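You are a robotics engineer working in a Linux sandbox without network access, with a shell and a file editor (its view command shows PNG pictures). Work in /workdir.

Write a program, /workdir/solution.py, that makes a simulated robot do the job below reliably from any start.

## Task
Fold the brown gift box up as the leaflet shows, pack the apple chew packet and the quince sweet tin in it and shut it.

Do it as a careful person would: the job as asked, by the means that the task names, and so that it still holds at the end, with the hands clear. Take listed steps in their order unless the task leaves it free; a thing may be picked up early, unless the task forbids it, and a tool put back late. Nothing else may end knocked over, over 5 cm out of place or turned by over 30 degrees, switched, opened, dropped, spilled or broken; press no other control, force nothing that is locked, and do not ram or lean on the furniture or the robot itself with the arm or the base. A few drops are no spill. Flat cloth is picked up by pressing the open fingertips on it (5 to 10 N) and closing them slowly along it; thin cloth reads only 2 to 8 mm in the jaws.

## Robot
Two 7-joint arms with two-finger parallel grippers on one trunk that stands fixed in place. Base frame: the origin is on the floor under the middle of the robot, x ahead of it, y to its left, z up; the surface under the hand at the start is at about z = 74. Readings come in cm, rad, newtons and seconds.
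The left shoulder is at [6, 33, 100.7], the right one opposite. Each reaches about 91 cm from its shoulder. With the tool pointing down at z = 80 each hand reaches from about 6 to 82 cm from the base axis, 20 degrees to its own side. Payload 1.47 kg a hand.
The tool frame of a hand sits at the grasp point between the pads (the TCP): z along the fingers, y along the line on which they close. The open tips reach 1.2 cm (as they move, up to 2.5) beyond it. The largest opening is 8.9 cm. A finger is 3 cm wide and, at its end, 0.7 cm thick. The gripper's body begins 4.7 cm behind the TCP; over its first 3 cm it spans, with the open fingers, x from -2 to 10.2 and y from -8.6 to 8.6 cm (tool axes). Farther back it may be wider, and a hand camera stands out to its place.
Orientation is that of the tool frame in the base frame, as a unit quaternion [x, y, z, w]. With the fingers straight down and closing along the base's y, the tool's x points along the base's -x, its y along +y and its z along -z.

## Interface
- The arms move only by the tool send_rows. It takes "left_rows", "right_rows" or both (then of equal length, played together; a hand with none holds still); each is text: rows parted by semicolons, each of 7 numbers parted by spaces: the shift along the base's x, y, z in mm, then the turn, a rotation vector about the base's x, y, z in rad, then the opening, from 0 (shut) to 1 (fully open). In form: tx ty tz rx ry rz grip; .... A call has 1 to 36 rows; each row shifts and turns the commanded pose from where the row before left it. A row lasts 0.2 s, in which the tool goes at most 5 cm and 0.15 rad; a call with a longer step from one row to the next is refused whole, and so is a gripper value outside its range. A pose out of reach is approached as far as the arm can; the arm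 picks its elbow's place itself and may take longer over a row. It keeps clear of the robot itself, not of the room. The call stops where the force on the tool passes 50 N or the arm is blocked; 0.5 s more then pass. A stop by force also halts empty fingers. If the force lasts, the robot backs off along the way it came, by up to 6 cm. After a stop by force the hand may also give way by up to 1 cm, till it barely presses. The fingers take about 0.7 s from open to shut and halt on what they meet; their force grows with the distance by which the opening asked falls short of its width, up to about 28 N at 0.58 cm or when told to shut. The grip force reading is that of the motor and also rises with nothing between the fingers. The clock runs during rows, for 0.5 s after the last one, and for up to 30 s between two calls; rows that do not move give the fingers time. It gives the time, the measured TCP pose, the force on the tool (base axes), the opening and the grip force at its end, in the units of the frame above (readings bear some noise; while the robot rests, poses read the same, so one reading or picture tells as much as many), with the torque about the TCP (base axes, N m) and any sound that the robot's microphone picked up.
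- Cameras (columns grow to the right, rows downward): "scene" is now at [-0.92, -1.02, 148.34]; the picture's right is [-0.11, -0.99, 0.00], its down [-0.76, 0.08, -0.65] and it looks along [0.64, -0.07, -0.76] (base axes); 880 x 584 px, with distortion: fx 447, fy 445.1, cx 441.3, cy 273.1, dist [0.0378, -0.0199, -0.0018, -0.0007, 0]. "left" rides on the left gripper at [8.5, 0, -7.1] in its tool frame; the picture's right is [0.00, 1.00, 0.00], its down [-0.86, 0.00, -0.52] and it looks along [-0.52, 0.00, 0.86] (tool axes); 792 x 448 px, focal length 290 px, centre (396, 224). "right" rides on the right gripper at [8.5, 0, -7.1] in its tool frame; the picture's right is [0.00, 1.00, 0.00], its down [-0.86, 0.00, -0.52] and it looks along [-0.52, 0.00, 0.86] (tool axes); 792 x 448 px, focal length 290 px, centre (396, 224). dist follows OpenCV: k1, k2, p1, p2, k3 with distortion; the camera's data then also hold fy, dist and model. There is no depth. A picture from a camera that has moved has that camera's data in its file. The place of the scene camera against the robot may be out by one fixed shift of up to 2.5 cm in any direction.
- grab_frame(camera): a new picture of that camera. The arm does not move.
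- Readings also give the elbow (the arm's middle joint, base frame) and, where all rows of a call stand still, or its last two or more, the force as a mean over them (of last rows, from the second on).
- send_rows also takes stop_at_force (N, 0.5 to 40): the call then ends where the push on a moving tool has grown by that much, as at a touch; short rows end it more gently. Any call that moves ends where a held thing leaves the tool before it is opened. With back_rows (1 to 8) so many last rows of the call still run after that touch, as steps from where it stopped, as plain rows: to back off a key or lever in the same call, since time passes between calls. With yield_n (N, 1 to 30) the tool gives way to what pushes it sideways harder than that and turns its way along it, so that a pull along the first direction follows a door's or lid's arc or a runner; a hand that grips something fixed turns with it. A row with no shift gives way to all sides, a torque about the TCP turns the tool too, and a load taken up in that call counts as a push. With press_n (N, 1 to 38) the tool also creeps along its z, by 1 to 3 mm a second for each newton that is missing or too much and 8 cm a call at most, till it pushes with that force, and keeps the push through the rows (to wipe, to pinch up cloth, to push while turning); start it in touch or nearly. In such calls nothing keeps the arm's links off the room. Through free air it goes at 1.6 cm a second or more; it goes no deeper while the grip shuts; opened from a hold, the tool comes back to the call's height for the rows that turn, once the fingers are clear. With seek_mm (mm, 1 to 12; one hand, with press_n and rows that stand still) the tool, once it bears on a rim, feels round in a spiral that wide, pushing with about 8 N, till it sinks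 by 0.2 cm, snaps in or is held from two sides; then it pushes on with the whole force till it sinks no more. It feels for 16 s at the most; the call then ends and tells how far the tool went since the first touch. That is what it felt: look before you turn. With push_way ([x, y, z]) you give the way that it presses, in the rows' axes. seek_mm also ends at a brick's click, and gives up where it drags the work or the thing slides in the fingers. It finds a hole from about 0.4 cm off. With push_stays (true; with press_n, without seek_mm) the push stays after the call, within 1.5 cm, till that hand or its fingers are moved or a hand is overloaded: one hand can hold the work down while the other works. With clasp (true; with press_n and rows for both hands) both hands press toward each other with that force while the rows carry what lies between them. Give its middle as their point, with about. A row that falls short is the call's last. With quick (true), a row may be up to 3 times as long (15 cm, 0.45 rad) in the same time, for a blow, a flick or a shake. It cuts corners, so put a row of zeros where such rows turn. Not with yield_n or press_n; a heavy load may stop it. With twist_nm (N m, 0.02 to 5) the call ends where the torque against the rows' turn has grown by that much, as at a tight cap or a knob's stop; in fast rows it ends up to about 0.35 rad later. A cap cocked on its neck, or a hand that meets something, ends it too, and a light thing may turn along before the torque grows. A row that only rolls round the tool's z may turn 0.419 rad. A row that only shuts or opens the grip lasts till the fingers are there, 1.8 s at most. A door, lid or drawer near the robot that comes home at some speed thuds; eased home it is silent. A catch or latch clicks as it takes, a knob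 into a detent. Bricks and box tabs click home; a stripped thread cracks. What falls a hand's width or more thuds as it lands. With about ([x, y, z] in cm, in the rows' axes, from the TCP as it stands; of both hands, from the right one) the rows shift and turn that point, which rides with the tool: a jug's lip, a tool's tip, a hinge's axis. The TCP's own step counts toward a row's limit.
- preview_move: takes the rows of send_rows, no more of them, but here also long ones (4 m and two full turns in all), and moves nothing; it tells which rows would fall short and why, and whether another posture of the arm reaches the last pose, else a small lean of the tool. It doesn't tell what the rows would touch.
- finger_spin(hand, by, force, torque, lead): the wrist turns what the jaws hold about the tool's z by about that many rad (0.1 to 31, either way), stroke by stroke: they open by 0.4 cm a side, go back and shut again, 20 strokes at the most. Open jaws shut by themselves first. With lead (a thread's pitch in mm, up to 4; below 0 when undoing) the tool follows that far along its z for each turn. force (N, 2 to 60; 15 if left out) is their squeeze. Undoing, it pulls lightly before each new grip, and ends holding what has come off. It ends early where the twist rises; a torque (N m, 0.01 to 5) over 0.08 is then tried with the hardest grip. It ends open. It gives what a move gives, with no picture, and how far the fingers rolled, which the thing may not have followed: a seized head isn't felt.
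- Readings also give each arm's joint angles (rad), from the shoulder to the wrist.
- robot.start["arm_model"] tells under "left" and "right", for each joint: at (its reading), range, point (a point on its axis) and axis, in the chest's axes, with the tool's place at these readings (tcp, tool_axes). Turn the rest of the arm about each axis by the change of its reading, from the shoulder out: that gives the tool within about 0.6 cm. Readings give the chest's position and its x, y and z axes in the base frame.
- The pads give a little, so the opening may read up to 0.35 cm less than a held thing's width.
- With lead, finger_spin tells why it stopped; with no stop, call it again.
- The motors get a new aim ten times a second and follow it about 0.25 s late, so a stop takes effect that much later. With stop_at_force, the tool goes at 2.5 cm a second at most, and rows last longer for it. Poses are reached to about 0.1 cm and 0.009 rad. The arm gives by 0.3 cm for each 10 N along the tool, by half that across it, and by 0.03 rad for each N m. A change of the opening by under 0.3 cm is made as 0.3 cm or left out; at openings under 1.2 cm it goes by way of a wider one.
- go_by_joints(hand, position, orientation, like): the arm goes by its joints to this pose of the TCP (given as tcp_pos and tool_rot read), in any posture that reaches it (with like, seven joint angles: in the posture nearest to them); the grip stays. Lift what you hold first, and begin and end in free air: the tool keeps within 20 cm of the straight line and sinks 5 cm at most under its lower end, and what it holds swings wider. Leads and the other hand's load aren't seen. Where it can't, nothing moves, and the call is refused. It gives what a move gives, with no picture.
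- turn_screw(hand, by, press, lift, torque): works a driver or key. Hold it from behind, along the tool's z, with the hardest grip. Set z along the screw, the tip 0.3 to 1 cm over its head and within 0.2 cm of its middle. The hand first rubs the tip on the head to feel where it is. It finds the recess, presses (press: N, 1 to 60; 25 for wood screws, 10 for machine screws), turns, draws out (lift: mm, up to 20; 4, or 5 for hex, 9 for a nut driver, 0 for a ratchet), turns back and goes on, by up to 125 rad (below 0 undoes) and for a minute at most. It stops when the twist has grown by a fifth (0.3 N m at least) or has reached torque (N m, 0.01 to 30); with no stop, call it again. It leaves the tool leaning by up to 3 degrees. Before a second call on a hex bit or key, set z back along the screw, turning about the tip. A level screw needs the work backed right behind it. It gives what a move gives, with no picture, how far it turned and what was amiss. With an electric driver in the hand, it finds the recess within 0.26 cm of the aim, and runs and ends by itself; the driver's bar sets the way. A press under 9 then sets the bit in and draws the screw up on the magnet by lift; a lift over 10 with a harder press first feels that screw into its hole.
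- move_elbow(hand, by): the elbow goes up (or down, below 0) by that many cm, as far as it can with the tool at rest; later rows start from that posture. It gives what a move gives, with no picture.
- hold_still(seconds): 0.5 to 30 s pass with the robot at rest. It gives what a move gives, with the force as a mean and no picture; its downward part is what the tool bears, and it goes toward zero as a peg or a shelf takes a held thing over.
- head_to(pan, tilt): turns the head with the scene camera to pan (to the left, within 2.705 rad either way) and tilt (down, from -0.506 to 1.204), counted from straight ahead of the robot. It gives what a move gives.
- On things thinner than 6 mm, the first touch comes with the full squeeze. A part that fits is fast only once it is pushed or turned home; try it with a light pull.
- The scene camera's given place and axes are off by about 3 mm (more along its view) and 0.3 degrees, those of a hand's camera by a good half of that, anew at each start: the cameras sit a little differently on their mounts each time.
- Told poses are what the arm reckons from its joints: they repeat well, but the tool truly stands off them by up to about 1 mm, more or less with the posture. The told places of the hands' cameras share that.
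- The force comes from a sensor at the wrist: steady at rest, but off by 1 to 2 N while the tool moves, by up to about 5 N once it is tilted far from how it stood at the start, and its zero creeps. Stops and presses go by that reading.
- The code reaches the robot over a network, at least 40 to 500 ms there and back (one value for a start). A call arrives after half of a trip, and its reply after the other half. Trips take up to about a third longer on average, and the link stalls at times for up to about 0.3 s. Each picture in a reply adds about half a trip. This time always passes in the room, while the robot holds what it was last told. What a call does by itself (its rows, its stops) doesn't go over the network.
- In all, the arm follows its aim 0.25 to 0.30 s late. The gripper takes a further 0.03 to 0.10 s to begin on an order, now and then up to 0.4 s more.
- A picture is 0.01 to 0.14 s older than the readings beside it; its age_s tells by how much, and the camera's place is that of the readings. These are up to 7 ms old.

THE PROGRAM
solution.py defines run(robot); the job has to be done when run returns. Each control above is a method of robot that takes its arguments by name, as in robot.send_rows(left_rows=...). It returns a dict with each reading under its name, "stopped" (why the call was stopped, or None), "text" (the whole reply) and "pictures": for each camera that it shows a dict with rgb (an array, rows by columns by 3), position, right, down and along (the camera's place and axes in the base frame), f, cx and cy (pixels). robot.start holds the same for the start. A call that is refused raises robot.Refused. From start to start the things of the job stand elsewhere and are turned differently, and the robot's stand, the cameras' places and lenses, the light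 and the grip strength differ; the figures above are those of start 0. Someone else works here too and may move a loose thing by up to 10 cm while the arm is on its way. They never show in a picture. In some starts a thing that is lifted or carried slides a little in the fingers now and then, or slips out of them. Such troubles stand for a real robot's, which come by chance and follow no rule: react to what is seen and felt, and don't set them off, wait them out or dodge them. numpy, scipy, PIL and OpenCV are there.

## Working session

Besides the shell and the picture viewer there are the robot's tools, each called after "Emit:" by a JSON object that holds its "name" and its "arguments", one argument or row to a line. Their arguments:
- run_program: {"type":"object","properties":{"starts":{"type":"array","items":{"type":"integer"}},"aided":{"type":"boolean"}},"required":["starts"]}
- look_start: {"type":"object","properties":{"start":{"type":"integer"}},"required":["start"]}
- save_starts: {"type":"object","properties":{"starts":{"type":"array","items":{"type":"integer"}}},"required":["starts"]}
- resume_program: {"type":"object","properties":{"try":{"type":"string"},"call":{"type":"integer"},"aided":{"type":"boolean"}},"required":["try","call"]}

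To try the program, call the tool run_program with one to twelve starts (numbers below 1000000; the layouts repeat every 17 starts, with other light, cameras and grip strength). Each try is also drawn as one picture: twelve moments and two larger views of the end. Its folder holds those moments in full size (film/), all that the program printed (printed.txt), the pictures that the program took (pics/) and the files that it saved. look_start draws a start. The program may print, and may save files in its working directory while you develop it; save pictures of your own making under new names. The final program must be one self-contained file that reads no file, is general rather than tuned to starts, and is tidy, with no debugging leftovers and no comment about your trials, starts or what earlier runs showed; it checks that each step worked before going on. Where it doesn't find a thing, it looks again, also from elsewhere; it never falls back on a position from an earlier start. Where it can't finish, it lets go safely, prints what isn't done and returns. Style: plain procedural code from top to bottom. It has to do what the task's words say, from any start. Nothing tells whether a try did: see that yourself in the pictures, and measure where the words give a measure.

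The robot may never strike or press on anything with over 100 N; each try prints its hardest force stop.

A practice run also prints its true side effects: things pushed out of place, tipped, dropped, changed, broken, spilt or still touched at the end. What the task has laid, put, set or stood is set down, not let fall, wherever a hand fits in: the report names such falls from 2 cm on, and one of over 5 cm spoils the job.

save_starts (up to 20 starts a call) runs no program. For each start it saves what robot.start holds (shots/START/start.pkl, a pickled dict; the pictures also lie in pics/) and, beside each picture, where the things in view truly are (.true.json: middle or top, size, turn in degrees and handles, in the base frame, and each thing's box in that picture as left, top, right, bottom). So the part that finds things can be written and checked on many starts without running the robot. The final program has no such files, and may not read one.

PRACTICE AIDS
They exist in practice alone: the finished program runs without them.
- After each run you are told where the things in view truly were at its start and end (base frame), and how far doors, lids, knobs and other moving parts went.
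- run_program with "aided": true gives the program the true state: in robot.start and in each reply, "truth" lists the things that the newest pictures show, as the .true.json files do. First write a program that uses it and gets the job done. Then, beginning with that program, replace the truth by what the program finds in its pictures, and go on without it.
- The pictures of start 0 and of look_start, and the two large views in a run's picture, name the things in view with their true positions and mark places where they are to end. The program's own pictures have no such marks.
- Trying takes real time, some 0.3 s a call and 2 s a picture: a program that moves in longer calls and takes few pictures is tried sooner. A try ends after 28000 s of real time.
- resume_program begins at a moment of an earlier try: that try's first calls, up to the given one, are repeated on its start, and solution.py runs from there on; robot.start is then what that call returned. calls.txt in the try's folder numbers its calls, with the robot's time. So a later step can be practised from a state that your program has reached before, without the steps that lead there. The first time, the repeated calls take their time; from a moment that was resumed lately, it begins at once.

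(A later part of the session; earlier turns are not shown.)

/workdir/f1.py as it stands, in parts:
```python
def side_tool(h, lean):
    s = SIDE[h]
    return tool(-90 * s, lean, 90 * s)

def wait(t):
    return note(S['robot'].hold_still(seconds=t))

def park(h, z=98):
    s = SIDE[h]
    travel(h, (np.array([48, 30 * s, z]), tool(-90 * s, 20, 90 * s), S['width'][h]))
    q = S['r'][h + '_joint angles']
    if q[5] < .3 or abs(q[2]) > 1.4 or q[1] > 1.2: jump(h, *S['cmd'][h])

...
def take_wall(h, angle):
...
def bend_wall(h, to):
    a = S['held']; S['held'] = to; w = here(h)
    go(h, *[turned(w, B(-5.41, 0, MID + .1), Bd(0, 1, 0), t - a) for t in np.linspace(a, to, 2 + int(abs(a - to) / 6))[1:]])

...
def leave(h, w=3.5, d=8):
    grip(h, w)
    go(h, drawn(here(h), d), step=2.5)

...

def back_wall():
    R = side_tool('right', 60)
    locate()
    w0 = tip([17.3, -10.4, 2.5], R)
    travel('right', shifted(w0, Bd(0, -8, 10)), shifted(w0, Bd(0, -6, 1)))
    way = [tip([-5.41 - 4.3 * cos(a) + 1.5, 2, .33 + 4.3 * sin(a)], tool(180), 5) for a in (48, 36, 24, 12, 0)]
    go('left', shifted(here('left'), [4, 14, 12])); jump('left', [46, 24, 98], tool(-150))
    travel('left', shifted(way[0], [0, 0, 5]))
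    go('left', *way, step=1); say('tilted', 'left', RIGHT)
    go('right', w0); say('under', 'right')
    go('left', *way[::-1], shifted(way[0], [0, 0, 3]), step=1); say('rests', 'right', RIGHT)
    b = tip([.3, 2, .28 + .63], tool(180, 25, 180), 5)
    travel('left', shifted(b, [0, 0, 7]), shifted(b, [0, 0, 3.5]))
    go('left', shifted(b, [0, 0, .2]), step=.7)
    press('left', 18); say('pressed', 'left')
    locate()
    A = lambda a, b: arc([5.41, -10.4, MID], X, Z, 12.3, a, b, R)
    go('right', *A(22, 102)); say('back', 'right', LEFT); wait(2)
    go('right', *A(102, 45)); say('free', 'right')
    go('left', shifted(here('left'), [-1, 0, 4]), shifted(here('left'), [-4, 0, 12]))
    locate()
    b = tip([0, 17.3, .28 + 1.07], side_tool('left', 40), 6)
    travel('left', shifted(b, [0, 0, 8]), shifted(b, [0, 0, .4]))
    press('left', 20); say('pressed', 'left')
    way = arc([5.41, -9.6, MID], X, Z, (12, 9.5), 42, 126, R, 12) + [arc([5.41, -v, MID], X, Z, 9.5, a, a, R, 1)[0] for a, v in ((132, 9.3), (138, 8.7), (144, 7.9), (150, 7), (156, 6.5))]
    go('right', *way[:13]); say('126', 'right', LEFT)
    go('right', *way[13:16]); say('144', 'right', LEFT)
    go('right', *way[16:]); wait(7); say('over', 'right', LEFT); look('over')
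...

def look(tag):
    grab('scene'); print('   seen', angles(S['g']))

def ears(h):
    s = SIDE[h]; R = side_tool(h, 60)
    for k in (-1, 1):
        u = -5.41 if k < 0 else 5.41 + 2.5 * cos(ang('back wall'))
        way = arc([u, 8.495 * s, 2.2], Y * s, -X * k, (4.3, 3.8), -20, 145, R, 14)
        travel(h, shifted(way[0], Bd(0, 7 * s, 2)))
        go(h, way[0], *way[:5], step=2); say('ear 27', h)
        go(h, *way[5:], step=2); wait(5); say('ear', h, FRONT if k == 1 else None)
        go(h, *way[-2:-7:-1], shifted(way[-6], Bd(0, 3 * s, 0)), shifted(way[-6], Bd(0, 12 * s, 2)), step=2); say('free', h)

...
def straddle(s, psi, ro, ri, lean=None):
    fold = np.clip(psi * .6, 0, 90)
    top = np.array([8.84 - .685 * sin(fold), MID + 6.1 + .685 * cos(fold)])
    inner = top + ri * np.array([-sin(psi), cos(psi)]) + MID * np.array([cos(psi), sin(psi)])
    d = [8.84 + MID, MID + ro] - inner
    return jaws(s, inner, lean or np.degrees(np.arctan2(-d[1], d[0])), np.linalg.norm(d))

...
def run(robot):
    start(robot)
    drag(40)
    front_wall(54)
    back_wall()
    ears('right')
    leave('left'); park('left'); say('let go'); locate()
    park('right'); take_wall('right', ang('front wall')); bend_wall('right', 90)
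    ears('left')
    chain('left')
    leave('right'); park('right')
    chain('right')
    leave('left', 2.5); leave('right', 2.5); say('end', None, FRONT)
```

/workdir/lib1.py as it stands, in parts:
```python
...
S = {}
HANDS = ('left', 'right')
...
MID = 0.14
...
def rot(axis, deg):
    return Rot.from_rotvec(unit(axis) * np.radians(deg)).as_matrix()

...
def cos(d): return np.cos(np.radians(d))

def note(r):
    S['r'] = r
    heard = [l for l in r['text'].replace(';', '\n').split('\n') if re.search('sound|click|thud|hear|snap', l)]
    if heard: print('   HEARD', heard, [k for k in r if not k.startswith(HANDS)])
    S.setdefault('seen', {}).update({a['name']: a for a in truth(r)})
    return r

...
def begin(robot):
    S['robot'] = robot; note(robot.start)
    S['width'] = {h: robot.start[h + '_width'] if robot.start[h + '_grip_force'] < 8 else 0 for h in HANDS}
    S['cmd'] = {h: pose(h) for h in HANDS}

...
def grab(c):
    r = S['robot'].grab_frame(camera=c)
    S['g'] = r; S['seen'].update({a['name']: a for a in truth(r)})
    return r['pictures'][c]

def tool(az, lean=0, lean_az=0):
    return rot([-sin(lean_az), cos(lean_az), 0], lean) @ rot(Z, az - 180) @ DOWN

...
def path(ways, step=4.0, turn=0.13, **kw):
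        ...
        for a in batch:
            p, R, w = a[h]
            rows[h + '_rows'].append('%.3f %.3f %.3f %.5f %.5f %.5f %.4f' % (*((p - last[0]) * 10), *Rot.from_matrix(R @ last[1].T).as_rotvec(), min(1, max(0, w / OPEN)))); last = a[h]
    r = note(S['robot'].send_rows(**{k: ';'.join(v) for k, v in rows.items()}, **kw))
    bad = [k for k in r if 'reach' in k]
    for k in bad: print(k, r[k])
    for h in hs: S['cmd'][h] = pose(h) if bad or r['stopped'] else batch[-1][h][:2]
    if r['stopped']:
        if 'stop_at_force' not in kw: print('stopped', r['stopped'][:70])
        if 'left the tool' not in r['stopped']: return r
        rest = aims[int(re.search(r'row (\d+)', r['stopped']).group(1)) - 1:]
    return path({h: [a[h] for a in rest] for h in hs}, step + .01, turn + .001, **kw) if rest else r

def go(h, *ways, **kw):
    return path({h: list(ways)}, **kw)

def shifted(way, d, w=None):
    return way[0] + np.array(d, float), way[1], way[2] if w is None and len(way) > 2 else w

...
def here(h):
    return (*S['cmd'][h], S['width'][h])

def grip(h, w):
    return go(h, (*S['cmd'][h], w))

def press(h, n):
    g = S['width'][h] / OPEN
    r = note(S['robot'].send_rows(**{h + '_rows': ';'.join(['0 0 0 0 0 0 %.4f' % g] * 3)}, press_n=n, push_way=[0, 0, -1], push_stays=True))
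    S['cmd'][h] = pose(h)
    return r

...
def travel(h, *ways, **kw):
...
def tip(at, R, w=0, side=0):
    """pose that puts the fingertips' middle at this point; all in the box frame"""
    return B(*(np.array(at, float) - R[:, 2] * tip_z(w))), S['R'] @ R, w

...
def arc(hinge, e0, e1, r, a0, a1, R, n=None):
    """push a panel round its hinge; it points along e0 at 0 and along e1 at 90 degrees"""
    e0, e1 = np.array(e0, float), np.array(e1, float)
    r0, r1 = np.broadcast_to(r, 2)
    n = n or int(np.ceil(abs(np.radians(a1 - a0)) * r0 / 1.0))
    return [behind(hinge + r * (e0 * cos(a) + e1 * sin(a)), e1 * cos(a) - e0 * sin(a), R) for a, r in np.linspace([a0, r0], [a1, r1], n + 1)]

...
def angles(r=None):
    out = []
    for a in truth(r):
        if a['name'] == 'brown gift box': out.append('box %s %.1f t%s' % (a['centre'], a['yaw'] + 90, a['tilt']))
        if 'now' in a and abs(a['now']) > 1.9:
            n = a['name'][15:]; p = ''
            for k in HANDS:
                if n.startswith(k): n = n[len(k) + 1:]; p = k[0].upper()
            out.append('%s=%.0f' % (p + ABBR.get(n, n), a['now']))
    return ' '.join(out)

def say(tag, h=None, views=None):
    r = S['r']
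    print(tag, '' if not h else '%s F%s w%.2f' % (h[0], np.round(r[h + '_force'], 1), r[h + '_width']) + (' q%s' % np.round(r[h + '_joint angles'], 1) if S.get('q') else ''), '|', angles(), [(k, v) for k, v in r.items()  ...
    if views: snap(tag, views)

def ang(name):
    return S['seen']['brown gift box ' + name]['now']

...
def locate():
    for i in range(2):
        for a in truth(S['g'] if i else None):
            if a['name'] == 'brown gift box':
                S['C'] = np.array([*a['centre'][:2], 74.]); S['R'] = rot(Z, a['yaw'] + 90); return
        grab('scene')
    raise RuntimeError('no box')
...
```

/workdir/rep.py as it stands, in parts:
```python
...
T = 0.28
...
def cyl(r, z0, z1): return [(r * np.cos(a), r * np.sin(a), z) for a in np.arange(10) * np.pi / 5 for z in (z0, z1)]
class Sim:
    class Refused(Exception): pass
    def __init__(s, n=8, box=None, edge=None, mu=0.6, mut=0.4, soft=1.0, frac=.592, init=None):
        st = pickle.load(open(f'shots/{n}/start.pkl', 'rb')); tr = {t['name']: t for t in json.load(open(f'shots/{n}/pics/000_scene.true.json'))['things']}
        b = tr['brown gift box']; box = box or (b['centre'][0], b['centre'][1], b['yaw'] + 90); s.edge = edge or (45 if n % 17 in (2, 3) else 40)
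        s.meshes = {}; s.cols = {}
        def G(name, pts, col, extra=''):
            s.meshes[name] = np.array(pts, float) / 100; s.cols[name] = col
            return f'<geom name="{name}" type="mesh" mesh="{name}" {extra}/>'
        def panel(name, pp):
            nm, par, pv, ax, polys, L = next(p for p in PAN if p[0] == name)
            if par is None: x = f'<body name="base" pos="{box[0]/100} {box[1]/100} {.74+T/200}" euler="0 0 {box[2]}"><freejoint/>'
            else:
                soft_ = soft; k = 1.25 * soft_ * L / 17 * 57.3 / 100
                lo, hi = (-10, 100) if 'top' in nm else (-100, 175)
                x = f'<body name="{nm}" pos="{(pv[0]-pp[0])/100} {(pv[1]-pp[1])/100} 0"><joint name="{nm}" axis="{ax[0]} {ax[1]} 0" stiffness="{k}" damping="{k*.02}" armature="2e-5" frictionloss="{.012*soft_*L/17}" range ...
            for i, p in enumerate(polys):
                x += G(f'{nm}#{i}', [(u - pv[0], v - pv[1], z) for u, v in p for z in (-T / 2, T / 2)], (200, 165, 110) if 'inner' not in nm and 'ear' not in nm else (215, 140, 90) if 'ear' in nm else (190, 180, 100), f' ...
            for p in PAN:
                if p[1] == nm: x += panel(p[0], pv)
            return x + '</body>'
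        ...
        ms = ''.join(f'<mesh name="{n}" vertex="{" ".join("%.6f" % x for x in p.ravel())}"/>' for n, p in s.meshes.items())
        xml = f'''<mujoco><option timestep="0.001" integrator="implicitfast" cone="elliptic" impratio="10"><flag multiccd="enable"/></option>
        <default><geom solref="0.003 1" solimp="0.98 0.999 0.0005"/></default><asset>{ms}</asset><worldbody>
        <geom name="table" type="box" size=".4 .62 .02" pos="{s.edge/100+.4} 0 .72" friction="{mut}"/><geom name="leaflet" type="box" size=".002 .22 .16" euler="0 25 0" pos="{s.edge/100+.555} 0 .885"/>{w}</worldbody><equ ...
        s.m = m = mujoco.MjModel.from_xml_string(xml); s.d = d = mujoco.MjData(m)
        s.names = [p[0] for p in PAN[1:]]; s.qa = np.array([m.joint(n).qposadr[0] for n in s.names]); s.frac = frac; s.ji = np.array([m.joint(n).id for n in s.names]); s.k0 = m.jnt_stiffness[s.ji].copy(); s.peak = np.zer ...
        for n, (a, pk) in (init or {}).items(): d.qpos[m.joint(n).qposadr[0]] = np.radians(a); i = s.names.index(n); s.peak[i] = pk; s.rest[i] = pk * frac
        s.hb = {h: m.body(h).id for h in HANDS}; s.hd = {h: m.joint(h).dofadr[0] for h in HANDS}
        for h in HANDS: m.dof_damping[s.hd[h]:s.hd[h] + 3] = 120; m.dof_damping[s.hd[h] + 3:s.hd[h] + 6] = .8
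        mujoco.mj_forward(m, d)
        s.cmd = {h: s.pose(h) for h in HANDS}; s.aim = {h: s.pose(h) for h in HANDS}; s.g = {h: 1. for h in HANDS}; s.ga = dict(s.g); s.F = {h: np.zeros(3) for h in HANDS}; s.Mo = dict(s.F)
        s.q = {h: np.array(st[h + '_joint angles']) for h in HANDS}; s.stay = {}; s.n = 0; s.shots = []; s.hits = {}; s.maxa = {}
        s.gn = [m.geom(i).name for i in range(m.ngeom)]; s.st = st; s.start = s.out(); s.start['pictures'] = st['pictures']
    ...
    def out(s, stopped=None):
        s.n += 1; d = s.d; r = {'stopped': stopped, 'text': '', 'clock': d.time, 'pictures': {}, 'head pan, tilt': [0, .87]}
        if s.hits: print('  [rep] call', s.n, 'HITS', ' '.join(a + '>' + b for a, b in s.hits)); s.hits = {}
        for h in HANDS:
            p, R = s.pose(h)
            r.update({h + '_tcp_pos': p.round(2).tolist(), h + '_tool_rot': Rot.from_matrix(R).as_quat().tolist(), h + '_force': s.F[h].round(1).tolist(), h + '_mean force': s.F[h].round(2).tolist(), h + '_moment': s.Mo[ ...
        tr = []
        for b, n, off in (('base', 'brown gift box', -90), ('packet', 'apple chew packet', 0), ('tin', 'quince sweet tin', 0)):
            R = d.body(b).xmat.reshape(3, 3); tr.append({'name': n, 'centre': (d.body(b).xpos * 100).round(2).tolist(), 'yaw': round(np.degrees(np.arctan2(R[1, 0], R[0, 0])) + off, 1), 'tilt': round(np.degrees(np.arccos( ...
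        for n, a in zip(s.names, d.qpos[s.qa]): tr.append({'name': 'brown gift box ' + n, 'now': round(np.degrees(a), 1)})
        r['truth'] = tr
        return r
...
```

```bash
cd /workdir; python - <<'E'
s=open('f1.py').read()
a=s.index("    go('left', shifted(here('left'), [-1, 0, 4])"); b=s.index("def look(tag)")
s=s[:a]+'''
def crease_back():
    go('left', shifted(here('left'), [-1, 0, 4]), shifted(here('left'), [-4, 0, 12]))
    locate()
    b = tip([0, 17.3, .28 + 1.07], side_tool('left', 40), 6)
    travel('left', shifted(b, [0, 0, 8]), shifted(b, [0, 0, .4]))
    press('left', 20); say('pressed', 'left')
    keys = np.array([(42, 12, 9.6, 0), (80, 11, 9.6, 0), (112, 9.5, 9.6, 35), (120, 9, 6.8, 35), (130, 7.3, 6.8, 35), (148, 7, 6.8, 25)])
    way = []
    for a in (*range(42, 112, 7), *range(112, 149, 4)):
        r, v, t = [np.interp(a, keys[:, 0], k) for k in keys.T[1:]]
        way += arc([5.41, -v, MID], X, Z, r, a, a, rot(Y, t) @ side_tool('right', 60), 1)[:1]
    go('right', *way[:13]); say('120', 'right', LEFT)
    go('right', *way[13:]); wait(7); say('over', 'right', LEFT)
    go('right', *way[:3:-1], shifted(way[4], [0, -8, 0])); say('free', 'right')
    go('left', shifted(here('left'), [0, 0, 4]), shifted(here('left'), [-6, 0, 10]))
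    locate()
    take_wall('left', ang('front wall'))
    bend_wall('left', 128); wait(6); say('over', 'left', RIGHT)
    bend_wall('left', 90); say('back', 'left'); locate()

'''+s[b:]
s=s.replace("""    back_wall()
    ears('right')""","""    back_wall()
    rest()

def rest():
    crease_back()
    ears('right')""")
open('f1.py','w').write(s)
s=open('lib1.py').read()
s=s.replace("""def say(tag, h=None, views=None):
    r = S['r']
""","""def say(tag, h=None, views=None):
    r = S['r']
    if tag in S.get('mute', ()): return
""").replace("""(' q%s' % np.round(r[h + '_joint angles'], 1) if S.get('q') else '')""","""(' q%s' % np.round(r[h + '_joint angles'], 1) if S.get('q', 0) > 1 else '')""").replace(""", [(k, v) for k, v in r.items() if 'sound' in k or 'hear' in k] or '')""",")")
s=s.replace("""        if 'stop_at_force' not in kw: print('stopped', r['stopped'][:70])""","""        if 'stop_at_force' not in kw and 'left the tool' not in r['stopped']: print('stopped', r['stopped'][:70])""")
s=s.replace("""out.append('box %s %.1f t%s' % (a['centre'], a['yaw'] + 90, a['tilt']))""","""out.append('%.1f,%.1f,%.0f' % (*a['centre'][:2], a['yaw'] + 90) + (' t%d' % a['tilt'] if a['tilt'] > 1 else ''))""")
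s=s.replace("""        if 'now' in a and abs(a['now']) > 1.9:""","""        if 'now' in a and abs(a['now']) > 2.9 and not re.search(S.get('hide', '$^'), a['name']):""")
open('lib1.py','w').write(s)
s=open('rep.py').read()
s=s.replace("""f'density="220" friction="{mut}"')""","""f'density="220" friction="{mut}"' + (f' solref="{earsoft} 1" solimp=".9 .95 .001"' if 'ear' in nm else ''))""").replace("frac=.592, init=None","frac=.592, init=None, earsoft=.006")
s=s.replace("""        if s.hits: print(""","""        s.hits = {k: 1 for k in s.hits if k[1] not in ('j7', 'reach') or s.verbose}
        if s.hits: print(""").replace("class Sim:\n","class Sim:\n    verbose = False\n")
open('rep.py','w').write(s)
E
cat > x1.py <<'E'
S['mute'] = 'dragged under forked front tilted rests round ear 27 free rolled 50 up 45 back pressed eased'.split() + ['ear 27']
E
cat lib1.py f1.py x1.py > solution.py; for e in .004 .008; do (timeout 550 python rep.py 0 earsoft=$e > tmp/o$e.txt 2>&1 &) ; done; sleep 100; cut -c1-200 tmp/o.008.txt | grep -v -E "jump|seat| off" | head -50; grep -E "^(over|pinched|120)" tmp/o.004.txt | cut -c1-200
```

```text
pinched l F[4.2 0.1 7.6] w0.27 | 48.2,0.0,-2 FW=44
  [rep] call 40 HITS right-1:bracket>right lid wing right-1:link>right lid wing
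120 r F[ 1.1 -1.2  1.1] w-0.18 | 53.8,0.2,-0 FW=36 BW=117 lid=5 Rwing=6
over r F[ 1.2 -0.5  4.2] w-0.17 | 53.8,0.2,-0 FW=36 BW=145 lid=5 Lbe=-8 Rbe=-8 Rwing=5
pinched l F[-0.2  0.1  0.1] w0.27 | 53.8,0.1,-1 t2 FW=43 BW=85 Rwing=5
over l F[-0.5 -0.   1.3] w0.27 | 53.9,0.2,-1 FW=127 BW=71 Rwing=5
  [rep] call 52 HITS left:body>left lid wing
let go  | 53.9,0.2,-1 FW=77 BW=80 Rfe=83 Rbe=83 Rwing=5
pinched r F[-0.   0.  -0.2] w0.27 | 53.9,0.2,-1 t2 FW=74 BW=81 Rfe=83 Rbe=82 Rwing=5
level l F[-0.3  1.5  2.8] w5.82 | 53.9,0.1,-1 FW=90 BW=83 Lfe=90 Lbe=90 Lout=91 Ltop=66 Lin=20 Rfe=81 Rbe=79 Rwing=5
135 l F[-0.1 -0.9  3.7] w4.08 | 53.9,0.2,-1 FW=90 BW=85 Lfe=90 Lbe=90 Lout=91 Ltop=101 Lin=30 Rfe=81 Rbe=79 Rwing=5
150 l F[-0.  -1.9  3.3] w3.16 | 53.9,0.2,-1 FW=90 BW=86 Lfe=89 Lbe=89 Lout=90 Ltop=101 Lin=46 Rfe=81 Rbe=79 Rwing=5
165 l F[ 0.2 -2.8  6.9] w2.17 | 53.9,0.2,-1 FW=90 BW=86 Lfe=89 Lbe=89 Lout=90 Ltop=101 Lin=61 Rfe=81 Rbe=79 Rwing=5
shut l F[-0.1  1.1  8.8] w0.93 | 53.9,0.2,-1 FW=90 BW=86 Lfe=89 Lbe=89 Lout=90 Ltop=82 Lin=99 Rfe=81 Rbe=79 Rwing=5
down l F[-0.1  1.3 15.3] w0.94 | 53.9,0.2,-1 FW=90 BW=86 Lfe=89 Lbe=89 Lout=90 Ltop=94 Lin=87 Rfe=81 Rbe=79 Rwing=5
down l F[-0.1  1.1 23.9] w0.94 | 53.9,0.2,-1 FW=90 BW=86 Lfe=89 Lbe=89 Lout=89 Ltop=94 Lin=87 Rfe=81 Rbe=79 Rwing=5
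down l F[-0.1  1.7 31.3] w0.93 | 53.9,0.2,-1 FW=90 BW=86 Lfe=89 Lbe=89 Lout=89 Ltop=94 Lin=87 Rfe=81 Rbe=79 Rwing=5
pinched l F[-0.   1.  25.6] w0.93 | 53.9,0.2,-1 FW=90 BW=85 Lfe=89 Lbe=89 Lout=89 Ltop=94 Lin=87 Rfe=81 Rbe=79 Rwing=5
again l F[ 0.1  0.1 -0.2] w0.92 | 53.9,0.1,-1 FW=89 BW=85 Lfe=89 Lbe=89 Lout=89 Ltop=93 Lin=88 Rfe=81 Rbe=79 Rwing=5
  [rep] call 109 HITS right1:bracket>right inner wall
level r F[-0.  -1.8  2.8] w5.81 | 53.9,0.2,-1 FW=84 BW=84 Lfe=89 Lbe=89 Lout=90 Ltop=90 Lin=91 Rfe=90 Rbe=90 Rwing=5 Rout=91 Rtop=65 Rin=20
135 r F[-0.   0.3  3.9] w4.09 | 53.9,0.2,-1 FW=85 BW=85 Lfe=89 Lbe=89 Lout=89 Ltop=90 Lin=90 Rfe=90 Rbe=90 Rwing=5 Rout=91 Rtop=100 Rin=31
150 r F[-0.   0.1  4.4] w3.18 | 53.9,0.2,-1 FW=85 BW=86 Lfe=89 Lbe=89 Lout=89 Ltop=91 Lin=90 Rfe=90 Rbe=90 Rwing=5 Rout=91 Rtop=101 Rin=46
165 r F[0.  1.3 7.9] w2.19 | 53.9,0.2,-1 FW=86 BW=86 Lfe=89 Lbe=89 Lout=89 Ltop=91 Lin=90 Rfe=89 Rbe=89 Rwing=5 Rout=90 Rtop=101 Rin=60
shut r F[ 0.  -2.2 10.2] w0.93 | 53.9,0.2,-1 FW=84 BW=86 Lfe=89 Lbe=89 Lout=89 Ltop=91 Lin=90 Rfe=89 Rbe=89 Rwing=5 Rout=90 Rtop=80 Rin=101
down r F[ 0.  -2.7 19.1] w0.92 | 53.9,0.2,-1 FW=84 BW=86 Lfe=89 Lbe=89 Lout=89 Ltop=91 Lin=90 Rfe=89 Rbe=89 Rwing=5 Rout=90 Rtop=79 Rin=102
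down r F[ 0.  -2.3 23.8] w0.94 | 53.9,0.2,-1 FW=84 BW=86 Lfe=89 Lbe=89 Lout=89 Ltop=91 Lin=90 Rfe=89 Rbe=89 Rwing=5 Rout=90 Rtop=93 Rin=88
down r F[ 0.  -2.4 31.3] w0.93 | 53.9,0.2,-1 FW=84 BW=86 Lfe=89 Lbe=89 Lout=89 Ltop=91 Lin=90 Rfe=89 Rbe=89 Rwing=5 Rout=90 Rtop=93 Rin=88
pinched r F[ 0.  -2.4 25.7] w0.93 | 53.9,0.2,-1 FW=84 BW=86 Lfe=89 Lbe=89 Lout=89 Ltop=91 Lin=90 Rfe=89 Rbe=89 Rwing=5 Rout=90 Rtop=93 Rin=88
again r F[-0.  -2.  -0.1] w0.92 | 53.9,0.2,-1 FW=84 BW=86 Lfe=89 Lbe=89 Lout=89 Ltop=91 Lin=90 Rfe=89 Rbe=89 Rwing=5 Rout=90 Rtop=92 Rin=89
end  | 53.9,0.2,-1 FW=84 BW=86 Lfe=89 Lbe=89 Lout=89 Ltop=90 Lin=89 Rfe=89 Rbe=89 Rwing=5 Rout=89 Rtop=90 Rin=89
sim 235 s in 76 s
pinched l F[3.8 0.  7.2] w0.27 | 48.1,0.0,-2 FW=44
120 r F[ 1.1 -1.2  1.1] w-0.18 | 53.8,0.2,-0 FW=36 BW=117 lid=5 Rwing=6
over r F[ 1.9 -0.1  6.6] w-0.17 | 53.8,0.2,-0 FW=36 BW=144 lid=7 Lbe=-11 Rbe=-11 Rwing=6
pinched l F[-0.2  0.1  0.1] w0.27 | 53.8,0.1,-1 t2 FW=43 BW=85 Rwing=5
over l F[-0.4  0.2  1.3] w0.27 | 53.8,0.2,-1 FW=127 BW=71 Rwing=5
pinched r F[-0.   0.  -0.1] w0.27 | 53.8,0.2,-1 t2 FW=74 BW=80 Rfe=83 Rbe=82 Rwing=5
pinched l F[-0.2  1.6 25.5] w0.93 | 53.8,0.2,-1 FW=90 BW=86 Lfe=89 Lbe=89 Lout=89 Ltop=94 Lin=87 Rfe=81 Rbe=79 Rwing=5
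pinched r F[-0.  -2.3 26.3] w0.94 | 53.9,0.2,-1 FW=85 BW=86 Lfe=89 Lbe=89 Lout=89 Ltop=90 Lin=91 Rfe=89 Rbe=89 Rwing=5 Rout=90 Rtop=93 Rin=87
```

```bash
cd /workdir; python - <<'E'
s=open('f1.py').read()
s=s.replace("""    locate()
    b = tip([0, 17.3""","""    locate()
    take_wall('left', ang('front wall'))
    bend_wall('left', 128); wait(6); say('over', 'left', RIGHT)
    bend_wall('left', 78); leave('left'); say('front done'); locate()
    b = tip([0, 17.3""")
a=s.index("    go('left', shifted(here('left'), [0, 0, 4]), shifted(here('left'), [-6, 0, 10]))"); b=s.index("def look(tag)")
s=s[:a]+"    locate()\n\n"+s[b:]
s=s.replace("""        u = -5.41 if k < 0 else 5.41 + 2.5 * cos(ang('back wall'))""","""        u = k * 5.7""")
s=s.replace("""    leave('left'); park('left'); say('let go'); locate()""","""    go('left', shifted(here('left'), [0, 0, 4]), shifted(here('left'), [0, 5, 10])); say('let go'); locate()""")
open('f1.py','w').write(s)
E
cat lib1.py f1.py x1.py > solution.py; timeout 550 python rep.py 0 earsoft=.004 > tmp/o.txt 2>&1;  cut -c1-200 tmp/o.txt | grep -v -E "jump|seat| off|^down|^1[356]" | head -50
cat >> x1.py <<'E'
def run(robot):
    begin(robot); grab('scene'); locate(); S['width'] = {'left': 5, 'right': 0}
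    rest()
E
cat lib1.py f1.py x1.py > solution.py
```

```text
pinched l F[3.8 0.  7.2] w0.27 | 48.1,0.0,-2 FW=44
pinched l F[-0.2  0.   0.2] w0.27 | 54.0,0.1,-0 t2 FW=43 BW=49 Rwing=6
over l F[-0.5  0.1  1.1] w0.27 | 54.0,0.1,-0 FW=127 BW=48 Rwing=5
  [rep] call 45 HITS left link1>table left link2>table left link3>table
front done  | 54.0,0.1,-0 FW=76 BW=47 Rwing=5
  [rep] call 50 HITS right-1:bracket>right lid wing right-1:link>right lid wing
120 r F[ 1.2 -1.1  1.1] w-0.18 | 53.8,0.2,-0 FW=75 BW=117 lid=5 Rwing=6
over r F[ 2.8 -0.6  6. ] w-0.18 | 53.8,0.2,-1 FW=74 BW=144 lid=7 Lbe=-11 Rbe=-11 Rwing=5
let go  | 53.6,0.3,-1 FW=73 BW=79 Rfe=83 Rbe=86 Rwing=5
pinched r F[ 0.   0.  -0.2] w0.27 | 53.6,0.3,-1 t2 FW=71 BW=80 Rfe=82 Rbe=85 Rwing=5
level l F[-0.4  1.5  2.8] w5.82 | 53.6,0.2,-1 FW=90 BW=82 Lfe=90 Lbe=90 Lout=91 Ltop=66 Lin=20 Rfe=80 Rbe=82 Rwing=5
shut l F[-0.6  1.3  9.5] w0.93 | 53.6,0.2,-1 FW=90 BW=86 Lfe=89 Lbe=89 Lout=90 Ltop=80 Lin=101 Rfe=80 Rbe=82 Rwing=5
pinched l F[-0.2  1.1 25.7] w0.93 | 53.6,0.2,-1 FW=90 BW=86 Lfe=89 Lbe=89 Lout=89 Ltop=94 Lin=87 Rfe=80 Rbe=82 Rwing=5
again l F[ 0.3  0.4 -0.3] w0.92 | 53.6,0.2,-1 FW=89 BW=85 Lfe=89 Lbe=89 Lout=89 Ltop=93 Lin=88 Rfe=80 Rbe=82 Rwing=5
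  [rep] call 108 HITS right1:bracket>right inner wall
level r F[-0.1 -1.6  2.8] w5.82 | 53.6,0.3,-1 FW=84 BW=84 Lfe=89 Lbe=89 Lout=90 Ltop=90 Lin=91 Rfe=90 Rbe=90 Rwing=5 Rout=91 Rtop=66 Rin=20
shut r F[ 0.  -2.5 10.1] w0.93 | 53.6,0.2,-1 FW=84 BW=86 Lfe=89 Lbe=89 Lout=89 Ltop=90 Lin=91 Rfe=89 Rbe=89 Rwing=5 Rout=90 Rtop=80 Rin=100
pinched r F[-0.  -2.2 26.3] w0.94 | 53.6,0.2,-1 FW=85 BW=86 Lfe=89 Lbe=89 Lout=89 Ltop=89 Lin=91 Rfe=89 Rbe=89 Rwing=5 Rout=90 Rtop=93 Rin=87
again r F[-0.  -2.  -0.1] w0.92 | 53.6,0.3,-1 FW=84 BW=86 Lfe=89 Lbe=89 Lout=89 Ltop=90 Lin=91 Rfe=89 Rbe=89 Rwing=5 Rout=90 Rtop=92 Rin=89
end  | 53.6,0.3,-1 FW=84 BW=86 Lfe=89 Lbe=89 Lout=89 Ltop=90 Lin=90 Rfe=89 Rbe=89 Rwing=5 Rout=89 Rtop=90 Rin=89
sim 232 s in 76 s
```

```bash
cd /workdir; python - <<'E'
s=open('lib1.py').read()
s=s.replace("""    heard = [""","""    for h in HANDS:
        if r[h + '_elbow'][2] < 97: print('   LOW', h, r[h + '_elbow'])
    heard = [""",1)
open('lib1.py','w').write(s)
s=open('rep.py').read()
s=s.replace("""h + '_joint angles': s.q[h].tolist()""","""h + '_joint angles': s.q[h].tolist(), h + '_elbow': [0, 0, 100]""")
open('rep.py','w').write(s)
E
cat lib1.py f1.py x1.py > solution.py
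```

```text
(no output)
```

Emit:
{"name": "resume_program", "arguments": {
  "try": "019_start0",
  "call": 36,
  "aided": true
}}

```text
start 0: the program ran to its end; ended at 292 s after 95 calls; force stops 0; side effects: none; picture: runs/021_start0/film.png
truly, at the start (base frame, cm): brown gift box middle [57.8, -0.6, 74.1], turned -97.0 degrees; apple chew packet middle [67.4, -41.9, 74.9], turned -60.0 degrees; brown gift box inside top [58.2, -0.7, 74.3], turned -97.0 degrees; quince sweet tin middle [64.9, 32.1, 74.9], turned -80.0 degrees; brown gift box right front ear middle [48.3, -10.4, 74.1], turned to -0.0 degrees (shut 90.0, open 0.0); brown gift box right inner wall middle [55.6, -19.1, 74.1], turned to 0.0 degrees (shut 90.0, open 0.0); brown gift box right wall top middle [56.0, -15.8, 74.1], turned to 0.0 degrees (shut 90.0, open 0.0); brown gift box right outer wall middle [56.4, -12.4, 74.1], turned to -0.0 degrees (shut 90.0, open 0.0); brown gift box front wall middle [49.5, 0.4, 74.1], turned to 0.0 degrees (shut 90.0, open 0.0); brown gift box right back ear middle [64.8, -12.4, 74.1], turned to 0.0 degrees (shut 90.0, open 0.0); brown gift box back wall middle [66.2, -1.6, 74.1], turned to -0.0 degrees (shut 90.0, open 0.0); brown gift box right lid wing middle [73.3, -12.5, 74.1], turned to 0.0 degrees (shut 90.0, open 0.0); brown gift box left front ear middle [50.9, 11.2, 74.1], turned to -0.0 degrees (shut 90.0, open 0.0); brown gift box left outer wall middle [59.3, 11.2, 74.1], turned to -0.0 degrees (shut 90.0, open 0.0); brown gift box lid middle [74.5, -2.6, 74.1], turned to -0.0 degrees (shut 90.0, open 0.0); brown gift box left back ear middle [67.4, 9.2, 74.1], turned to 0.0 degrees (shut 90.0, open 0.0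)
truly, at the end (base frame, cm): brown gift box middle [54.1, -0.2, 74.1], turned -91.0 degrees; apple chew packet middle [67.4, -41.9, 74.9], turned -60.0 degrees; brown gift box inside top [54.5, -0.2, 74.3], turned -91.0 degrees; quince sweet tin middle [64.9, 32.1, 74.9], turned -80.0 degrees; brown gift box left inner wall middle [54.3, 9.6, 80.7], turned to 68.3 degrees (shut 90.0, open 0.0); brown gift box right wall top middle [53.9, -8.7, 80.3], turned to 74.2 degrees (shut 90.0, open 0.0); brown gift box left wall top middle [54.3, 12.4, 79.3], turned to 38.4 degrees (shut 90.0, open 0.0); brown gift box right lid wing middle [60.3, -10.2, 85.5], turned to 10.9 degrees (shut 90.0, open 0.0); brown gift box right inner wall middle [54.0, -8.3, 77.4], turned to 104.8 degrees (shut 90.0, open 0.0); brown gift box left lid wing middle [61.0, 9.6, 85.4], turned to 0.2 degrees (shut 90.0, open 0.0); brown gift box right outer wall middle [53.9, -9.0, 77.2], turned to 89.7 degrees (shut 90.0, open 0.0); brown gift box right front ear middle [50.7, -8.6, 77.2], turned to 89.5 degrees (shut 90.0, open 0.0); brown gift box left front ear middle [51.0, 8.6, 77.2], turned to 84.9 degrees (shut 90.0, open 0.0); brown gift box left outer wall middle [54.3, 10.5, 76.6], turned to 51.7 degrees (shut 90.0, open 0.0); brown gift box right back ear middle [57.3, -8.8, 77.3], turned to 89.5 degrees (shut 90.0, open 0.0); brown gift box left back ear middle [57.7, 8.6, 77.3], turned to 81.0 degrees (shut 90.0, open 0.0)
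truly, parts that move: brown gift box right front ear turns from 90 (shut) to 0 (open) degrees: -0 at the start, -0 to 139.2 on the way, 89.5 at the end; brown gift box right inner wall turns from 90 (shut) to 0 (open) degrees: 0 at the start, 0 to 110.2 on the way, 104.8 at the end; brown gift box right wall top turns from 90 (shut) to 0 (open) degrees: 0 at the start, 0 to 81.4 on the way, 74.2 at the end; brown gift box right outer wall turns from 90 (shut) to 0 (open) degrees: -0 at the start, -0 to 90.4 on the way, 89.7 at the end; brown gift box front wall turns from 90 (shut) to 0 (open) degrees: 0 at the start, 0 to 127.8 on the way, 85.9 at the end; brown gift box right back ear turns from 90 (shut) to 0 (open) degrees: 0 at the start, -17.2 to 142.1 on the way, 89.5 at the end; brown gift box back wall turns from 90 (shut) to 0 (open) degrees: -0 at the start, -0 to 143.9 on the way, 82.7 at the end; brown gift box right lid wing turns from 90 (shut) to 0 (open) degrees: 0 at the start, 0 to 11.1 on the way, 10.9 at the end
,-1 Lin=81 Ltop=70 Lout=88 Lfe=89 Lbe=89 FW=90 Rfe=81 Rbe=83 BW=80
165 l F[-0.3 -0.4  3.4] w2.05 | 53.9,-0.1,-1 Lin=96 Lout=89 Ltop=69 Lfe=89 Lbe=89 FW=90 Rfe=81 Rbe=83 BW=80
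shut l F[-0.1 -2.1  2.8] w0.92 | 53.8,0.0,-1 Lin=111 Lout=90 Ltop=69 Lfe=90 Lbe=90 FW=90 Rfe=81 Rbe=83 BW=80
down l F[-2.7  1.2  9.7] w0.92 | 53.9,-0.1,-1 Lin=111 Lout=90 Ltop=69 Lfe=90 Lbe=90 FW=90 Rfe=81 Rbe=83 BW=81
down l F[-3.8  2.3 17.1] w0.92 | 53.9,-0.1,-1 Lin=111 Lout=90 Ltop=69 Lfe=90 Lbe=90 FW=90 Rfe=81 Rbe=83 BW=81
down l F[-6.5  5.8 25.5] w0.92 | 53.9,-0.1,-1 Lin=111 Lout=90 Ltop=69 Lfe=90 Lbe=90 FW=90 Rfe=81 Rbe=83 BW=81
pinched l F[-4.9  4.1 24.2] w0.92 | 53.9,-0.1,-1 Lin=111 Lout=90 Ltop=69 Lfe=90 Lbe=90 FW=90 Rfe=81 Rbe=83 BW=82
again l F[ 0.5 -0.4  0.3] w0.92 | 53.8,0.0,-1 Lin=114 Lout=90 Ltop=66 Lfe=90 FW=89 Rfe=81 Rbe=83 BW=82
   LOW right [14.09, -61.4, 96.99]
   LOW right [14.09, -61.4, 96.99]
   LOW right [16.7, -60.48, 96.9]
   LOW right [16.71, -60.49, 96.8]
   LOW right [16.6, -60.4, 95.89]
   LOW right [19.7, -58.81, 94.91]
   LOW right [21.6, -57.62, 94.29]
level r F[-0.4 -1.6  2. ] w5.84 | 54.1,-0.2,-1 Lin=113 Lout=90 Rtop=72 Ltop=67 Rin=14 Lfe=90 Rout=90 Rfe=90 Rbe=90 Rwing=11 FW=88
135 r F[ 0.  -3.   3.7] w4.03 | 54.1,-0.2,-1 Lin=113 Lout=90 Rtop=78 Rin=55 Ltop=67 Lfe=90 Rout=90 Rfe=90 Rbe=90 FW=88 Rwing=11 BW=82
150 r F[-0.3 -3.5  4.1] w3.14 | 54.1,-0.2,-1 Lin=113 Lout=90 Rtop=81 Rin=68 Ltop=67 Rout=90 Lfe=90 Rfe=90 Rbe=90 FW=88 Rwing=11 BW=83
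165 r F[-0.8 -3.5  3.7] w2.01 | 54.1,-0.2,-1 Lin=113 Lout=90 Rin=84 Rout=90 Rtop=81 Ltop=67 Lfe=90 Rfe=90 Rbe=90 FW=88 Rwing=11
shut r F[ 0.  -5.   6.5] w0.92 | 54.1,-0.2,-1 Lin=113 Lout=90 Rin=110 Rout=90 Rtop=70 Ltop=67 Lfe=90 Rfe=90 Rbe=90 FW=88 Rwing=11
down r F[-2.5 -6.5 13.9] w0.92 | 54.1,-0.2,-1 Lin=113 Lout=90 Rin=110 Rout=90 Rtop=70 Ltop=67 Lfe=90 Rfe=90 Rbe=90 FW=88 Rwing=11
down r F[-5.  -9.2 21.6] w0.92 | 54.1,-0.2,-1 Lin=113 Lout=90 Rin=110 Rout=90 Rtop=70 Ltop=67 Lfe=90 Rfe=90 Rbe=90 FW=88 Rwing=11
down r F[ -7.6 -11.9  28.9] w0.92 | 54.1,-0.2,-1 Lin=113 Lout=90 Rin=109 Rout=90 Rtop=72 Ltop=67 Lfe=90 Rfe=90 Rbe=90 FW=88 Rwing=11
pinched r F[ -7.3 -11.6  28.5] w0.92 | 54.1,-0.2,-1 Lin=113 Lout=90 Rin=106 Rout=90 Rtop=74 Ltop=67 Lfe=90 Rfe=90 Rbe=90 FW=88 Rwing=11
again r F[-0.6 -0.1 -0.2] w0.92 | 54.1,-0.2,-1 Lin=113 Lout=90 Rin=106 Rout=90 Rtop=75 Ltop=67 Lfe=90 Rfe=90 Lbe=90 Rbe=90 FW=88 Rwing=11
end  | 54.1,-0.2,-1 Lin=68 Rtop=74 Ltop=38 Rwing=11 Rin=105 Rout=90 Rfe=90 Lfe=85 Lout=52 Rbe=90 Lbe=81
```

```bash
cd /workdir; grep -v LOW runs/021_start0/printed.txt | cut -c1-200 | head -24; grep -c LOW runs/021_start0/printed.txt; grep LOW runs/021_start0/printed.txt | sort -t, -k3 -n | head -3; grep HEARD runs/021_start0/printed.txt; ls runs/021_start0/pics; sed -n '36,200p' runs/021_start0/calls.txt | awk '{printf "%s:%s:%s ", $1,$2,substr($4,1,2)}'
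```

```text
pinched l F[0.  2.3 1. ] w0.26 | 54.0,0.1,0 Rwing=11 FW=44 BW=46
   seat stopped in row 9 ( du 0.09 r 3.74
over l F[0.  0.3 1.5] w0.33 | 53.9,0.0,0 Rwing=11 FW=128 BW=45
front done  | 53.9,0.0,0 Rwing=11 FW=74 BW=45
120 r F[ 0.8 -2.   1.2] w0.00 | 53.8,0.0,-1 Rwing=11 lid=3 BW=118
over r F[ 1.1 -3.3  6.3] w0.00 | 53.8,0.0,-1 Rbe=-17 Rwing=11 Lbe=-17 BW=144
let go  | 53.8,0.0,-1 Rbe=83 Rfe=81 Rwing=11 Lbe=-5
pinched r F[-0.4 -0.3 -0.6] w0.26 | 53.8,-0.1,-1 t2 FW=70 Rfe=81 Rbe=83 BW=78 Rwing=11
   seat stopped in row 8 ( du 0.06 r 2.93
level l F[-0.8  1.8  2.1] w5.84 | 53.9,0.0,-1 Ltop=64 Lin=23 Lout=90 Lfe=90 FW=89 Rfe=81 Lbe=94 Rbe=83 BW=79
135 l F[-0.8  0.3  2.7] w3.96 | 53.8,0.0,-1 Ltop=72 Lin=63 Lout=90 Lfe=90 Lbe=94 FW=89 Rfe=81 Rbe=83 BW=80
150 l F[-0.8  0.3  3. ] w2.90 | 53.9,-0.1,-1 Lin=81 Ltop=70 Lout=88 Lfe=89 Lbe=89 FW=90 Rfe=81 Rbe=83 BW=80
165 l F[-0.3 -0.4  3.4] w2.05 | 53.9,-0.1,-1 Lin=96 Lout=89 Ltop=69 Lfe=89 Lbe=89 FW=90 Rfe=81 Rbe=83 BW=80
shut l F[-0.1 -2.1  2.8] w0.92 | 53.8,0.0,-1 Lin=111 Lout=90 Ltop=69 Lfe=90 Lbe=90 FW=90 Rfe=81 Rbe=83 BW=80
down l F[-2.7  1.2  9.7] w0.92 | 53.9,-0.1,-1 Lin=111 Lout=90 Ltop=69 Lfe=90 Lbe=90 FW=90 Rfe=81 Rbe=83 BW=81
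down l F[-3.8  2.3 17.1] w0.92 | 53.9,-0.1,-1 Lin=111 Lout=90 Ltop=69 Lfe=90 Lbe=90 FW=90 Rfe=81 Rbe=83 BW=81
down l F[-6.5  5.8 25.5] w0.92 | 53.9,-0.1,-1 Lin=111 Lout=90 Ltop=69 Lfe=90 Lbe=90 FW=90 Rfe=81 Rbe=83 BW=81
pinched l F[-4.9  4.1 24.2] w0.92 | 53.9,-0.1,-1 Lin=111 Lout=90 Ltop=69 Lfe=90 Lbe=90 FW=90 Rfe=81 Rbe=83 BW=82
again l F[ 0.5 -0.4  0.3] w0.92 | 53.8,0.0,-1 Lin=114 Lout=90 Ltop=66 Lfe=90 FW=89 Rfe=81 Rbe=83 BW=82
level r F[-0.4 -1.6  2. ] w5.84 | 54.1,-0.2,-1 Lin=113 Lout=90 Rtop=72 Ltop=67 Rin=14 Lfe=90 Rout=90 Rfe=90 Rbe=90 Rwing=11 FW=88
135 r F[ 0.  -3.   3.7] w4.03 | 54.1,-0.2,-1 Lin=113 Lout=90 Rtop=78 Rin=55 Ltop=67 Lfe=90 Rout=90 Rfe=90 Rbe=90 FW=88 Rwing=11 BW=82
150 r F[-0.3 -3.5  4.1] w3.14 | 54.1,-0.2,-1 Lin=113 Lout=90 Rtop=81 Rin=68 Ltop=67 Rout=90 Lfe=90 Rfe=90 Rbe=90 FW=88 Rwing=11 BW=83
165 r F[-0.8 -3.5  3.7] w2.01 | 54.1,-0.2,-1 Lin=113 Lout=90 Rin=84 Rout=90 Rtop=81 Ltop=67 Lfe=90 Rfe=90 Rbe=90 FW=88 Rwing=11
shut r F[ 0.  -5.   6.5] w0.92 | 54.1,-0.2,-1 Lin=113 Lout=90 Rin=110 Rout=90 Rtop=70 Ltop=67 Lfe=90 Rfe=90 Rbe=90 FW=88 Rwing=11
14
   LOW left [17.21, 59.7, 93.8]
   LOW left [21.97, 57.1, 93.81]
   LOW left [20.2, 58.3, 94.12]
050_scene.json
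050_scene.png
131_left.json
131_left.png
156_right.json
156_right.png
36:81.8:se 37:81.8:gr 38:83.0:se 39:84.4:se 40:88.1:se 41:89.7:se 42:91.7:se 43:94.1:se 44:94.9:se 45:100.1:se 46:106.7:ho 47:109.1:se 48:110.4:se 49:111.8:se 50:113.6:se 51:114.9:se 52:119.0:se 53:121.1:se 54:128.7:ho 55:134.5:se 56:136.5:se 57:139.8:se 58:142.5:se 59:148.1:ho 60:151.1:se 61:152.4:se 62:155.6:se 63:158.9:se 64:164.5:ho 65:167.6:se 66:168.7:se 67:169.8:se 68:171.6:se 69:173.6:se 70:176.1:se 71:178.1:se 72:180.4:se 73:181.2:se 74:182.7:se 75:183.9:se 76:186.4:se 77:189.0:se 78:194.6:ho 79:197.7:se 80:198.9:se 81:201.3:se 82:204.2:se 83:209.8:ho 84:212.8:se 85:217.1:se 86:218.7:se 87:219.9:se 88:221.6:se 89:223.6:se 90:225.4:se 91:227.3:se 92:229.9:se 93:232.0:se 94:233.0:se 95:234.1:se 96:235.4:se 97:236.3:se 98:237.1:se 99:237.9:se 100:240.5:ho 101:240.6:gr 102:242.6:se 103:243.6:se 104:244.6:se 105:245.7:se 106:247.1:se 107:250.0:se 108:256.8:se 109:258.5:se 110:259.8:se 111:261.4:se 112:264.2:se 113:266.1:se 114:267.9:se 115:270.6:se 116:273.1:se 117:274.2:se 118:275.2:se 119:276.6:se 120:277.4:se 121:278.3:se 122:279.1:se 123:281.7:ho 124:281.8:gr 125:283.7:se 126:284.8:se 127:286.0:se 128:287.4:se 129:289.0:se 130:290.3:se 131:291.7:se 
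```

View /workdir/runs/021_start0/film.png

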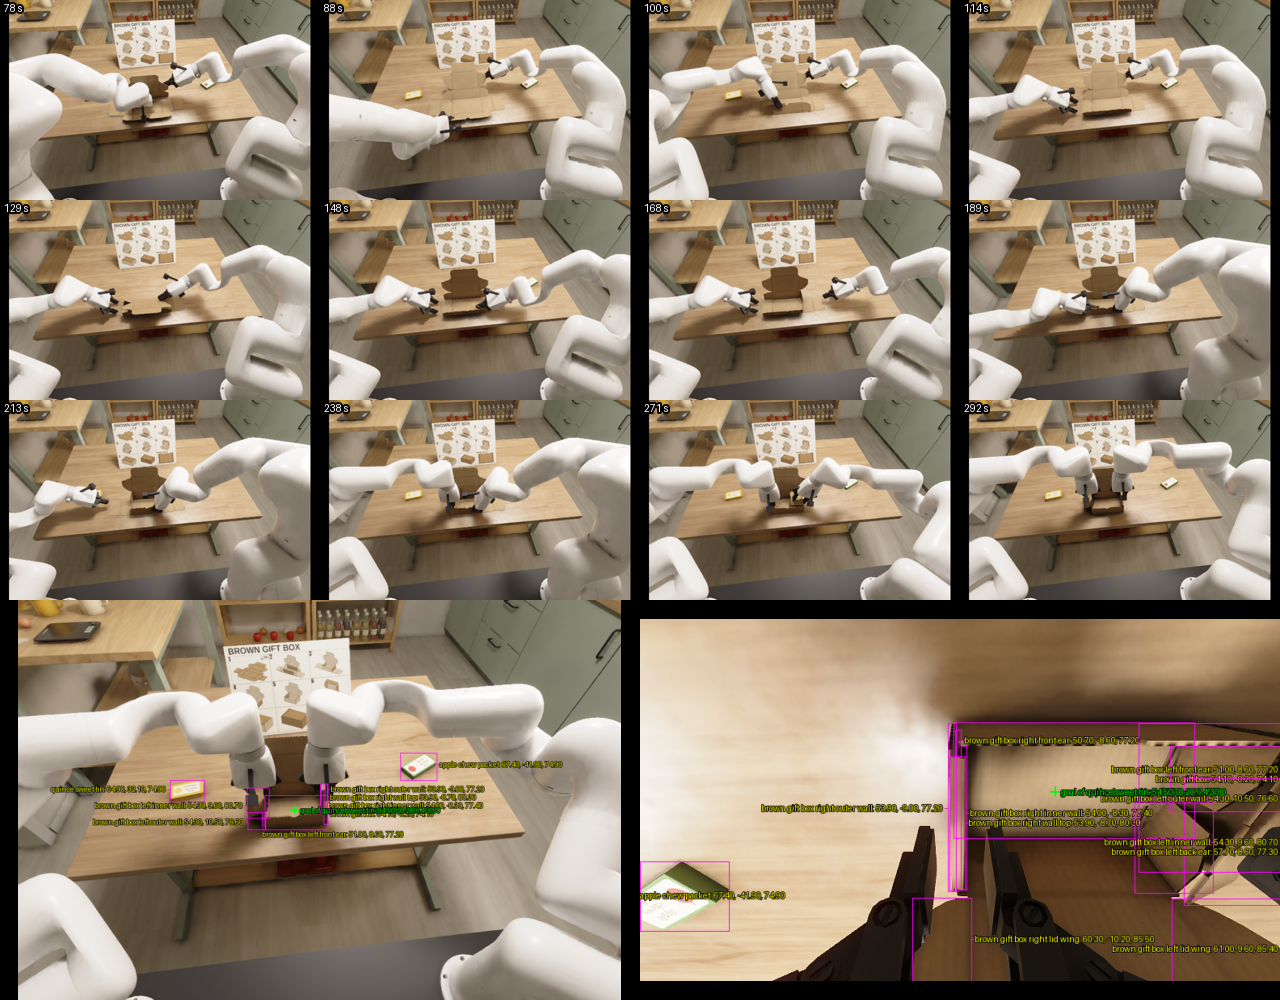

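```bash
cd /workdir; cat > x2.py <<'E'
S['hide'] = 'right|wing'
def slide(h, top):
    w = here(h)
    for i in range(7):
        go(h, shifted(here(h), [0, 0, -.35])); say('down', h)
        if S['r'][h + '_force'][2] > top or S['r']['stopped']: break
    wait(1.5); say('held', h)
    grip(h, 1.5); go(h, shifted(w, [0, 0, 0], 1.5)); say('eased', h); grip(h, 0); say('again', h)

def run(robot):
    begin(robot); grab('scene'); locate(); S['width'] = {'left': 2.05, 'right': 0}
    h = 'left'
    go(h, shifted(straddle(1, 180, 2.6, 3.5), [0, 0, 0], 0)); say('shut', h)
    slide(h, 38)
    leave('right'); park('right')
    R = side_tool('right', 60)
    way = arc([5.41, -9.6, MID], X, Z, 11, 68, 97, R, 3)
    travel('right', shifted(way[0], [0, -8, 2])); go('right', *way); say('upright', 'right')
    grip(h, 1.5); grip(h, 0); say('again', h)
    slide(h, 38)
    go('right', way[0], shifted(way[0], [0, -8, 2]))
    grip(h, 2.5); say('open', h); print(S['r']['text'][:200])
    go(h, shifted(here(h), [0, 0, 6]))
    b = tip([0, 8.5, 6.9], tool(180))
    go(h, shifted(b, [0, 0, 1.5]), shifted(b, [0, 0, 1.5]), b)
    for n in (8, 16, 30):
        press(h, n); say('press', h)
    go(h, shifted(b, [0, 0, 3])); say('end', h)
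E
sed -i 's/\[2\] < 97/[2] < 90/' lib1.py; cat lib1.py f1.py x2.py > solution.py
```

```text
(no output)
```

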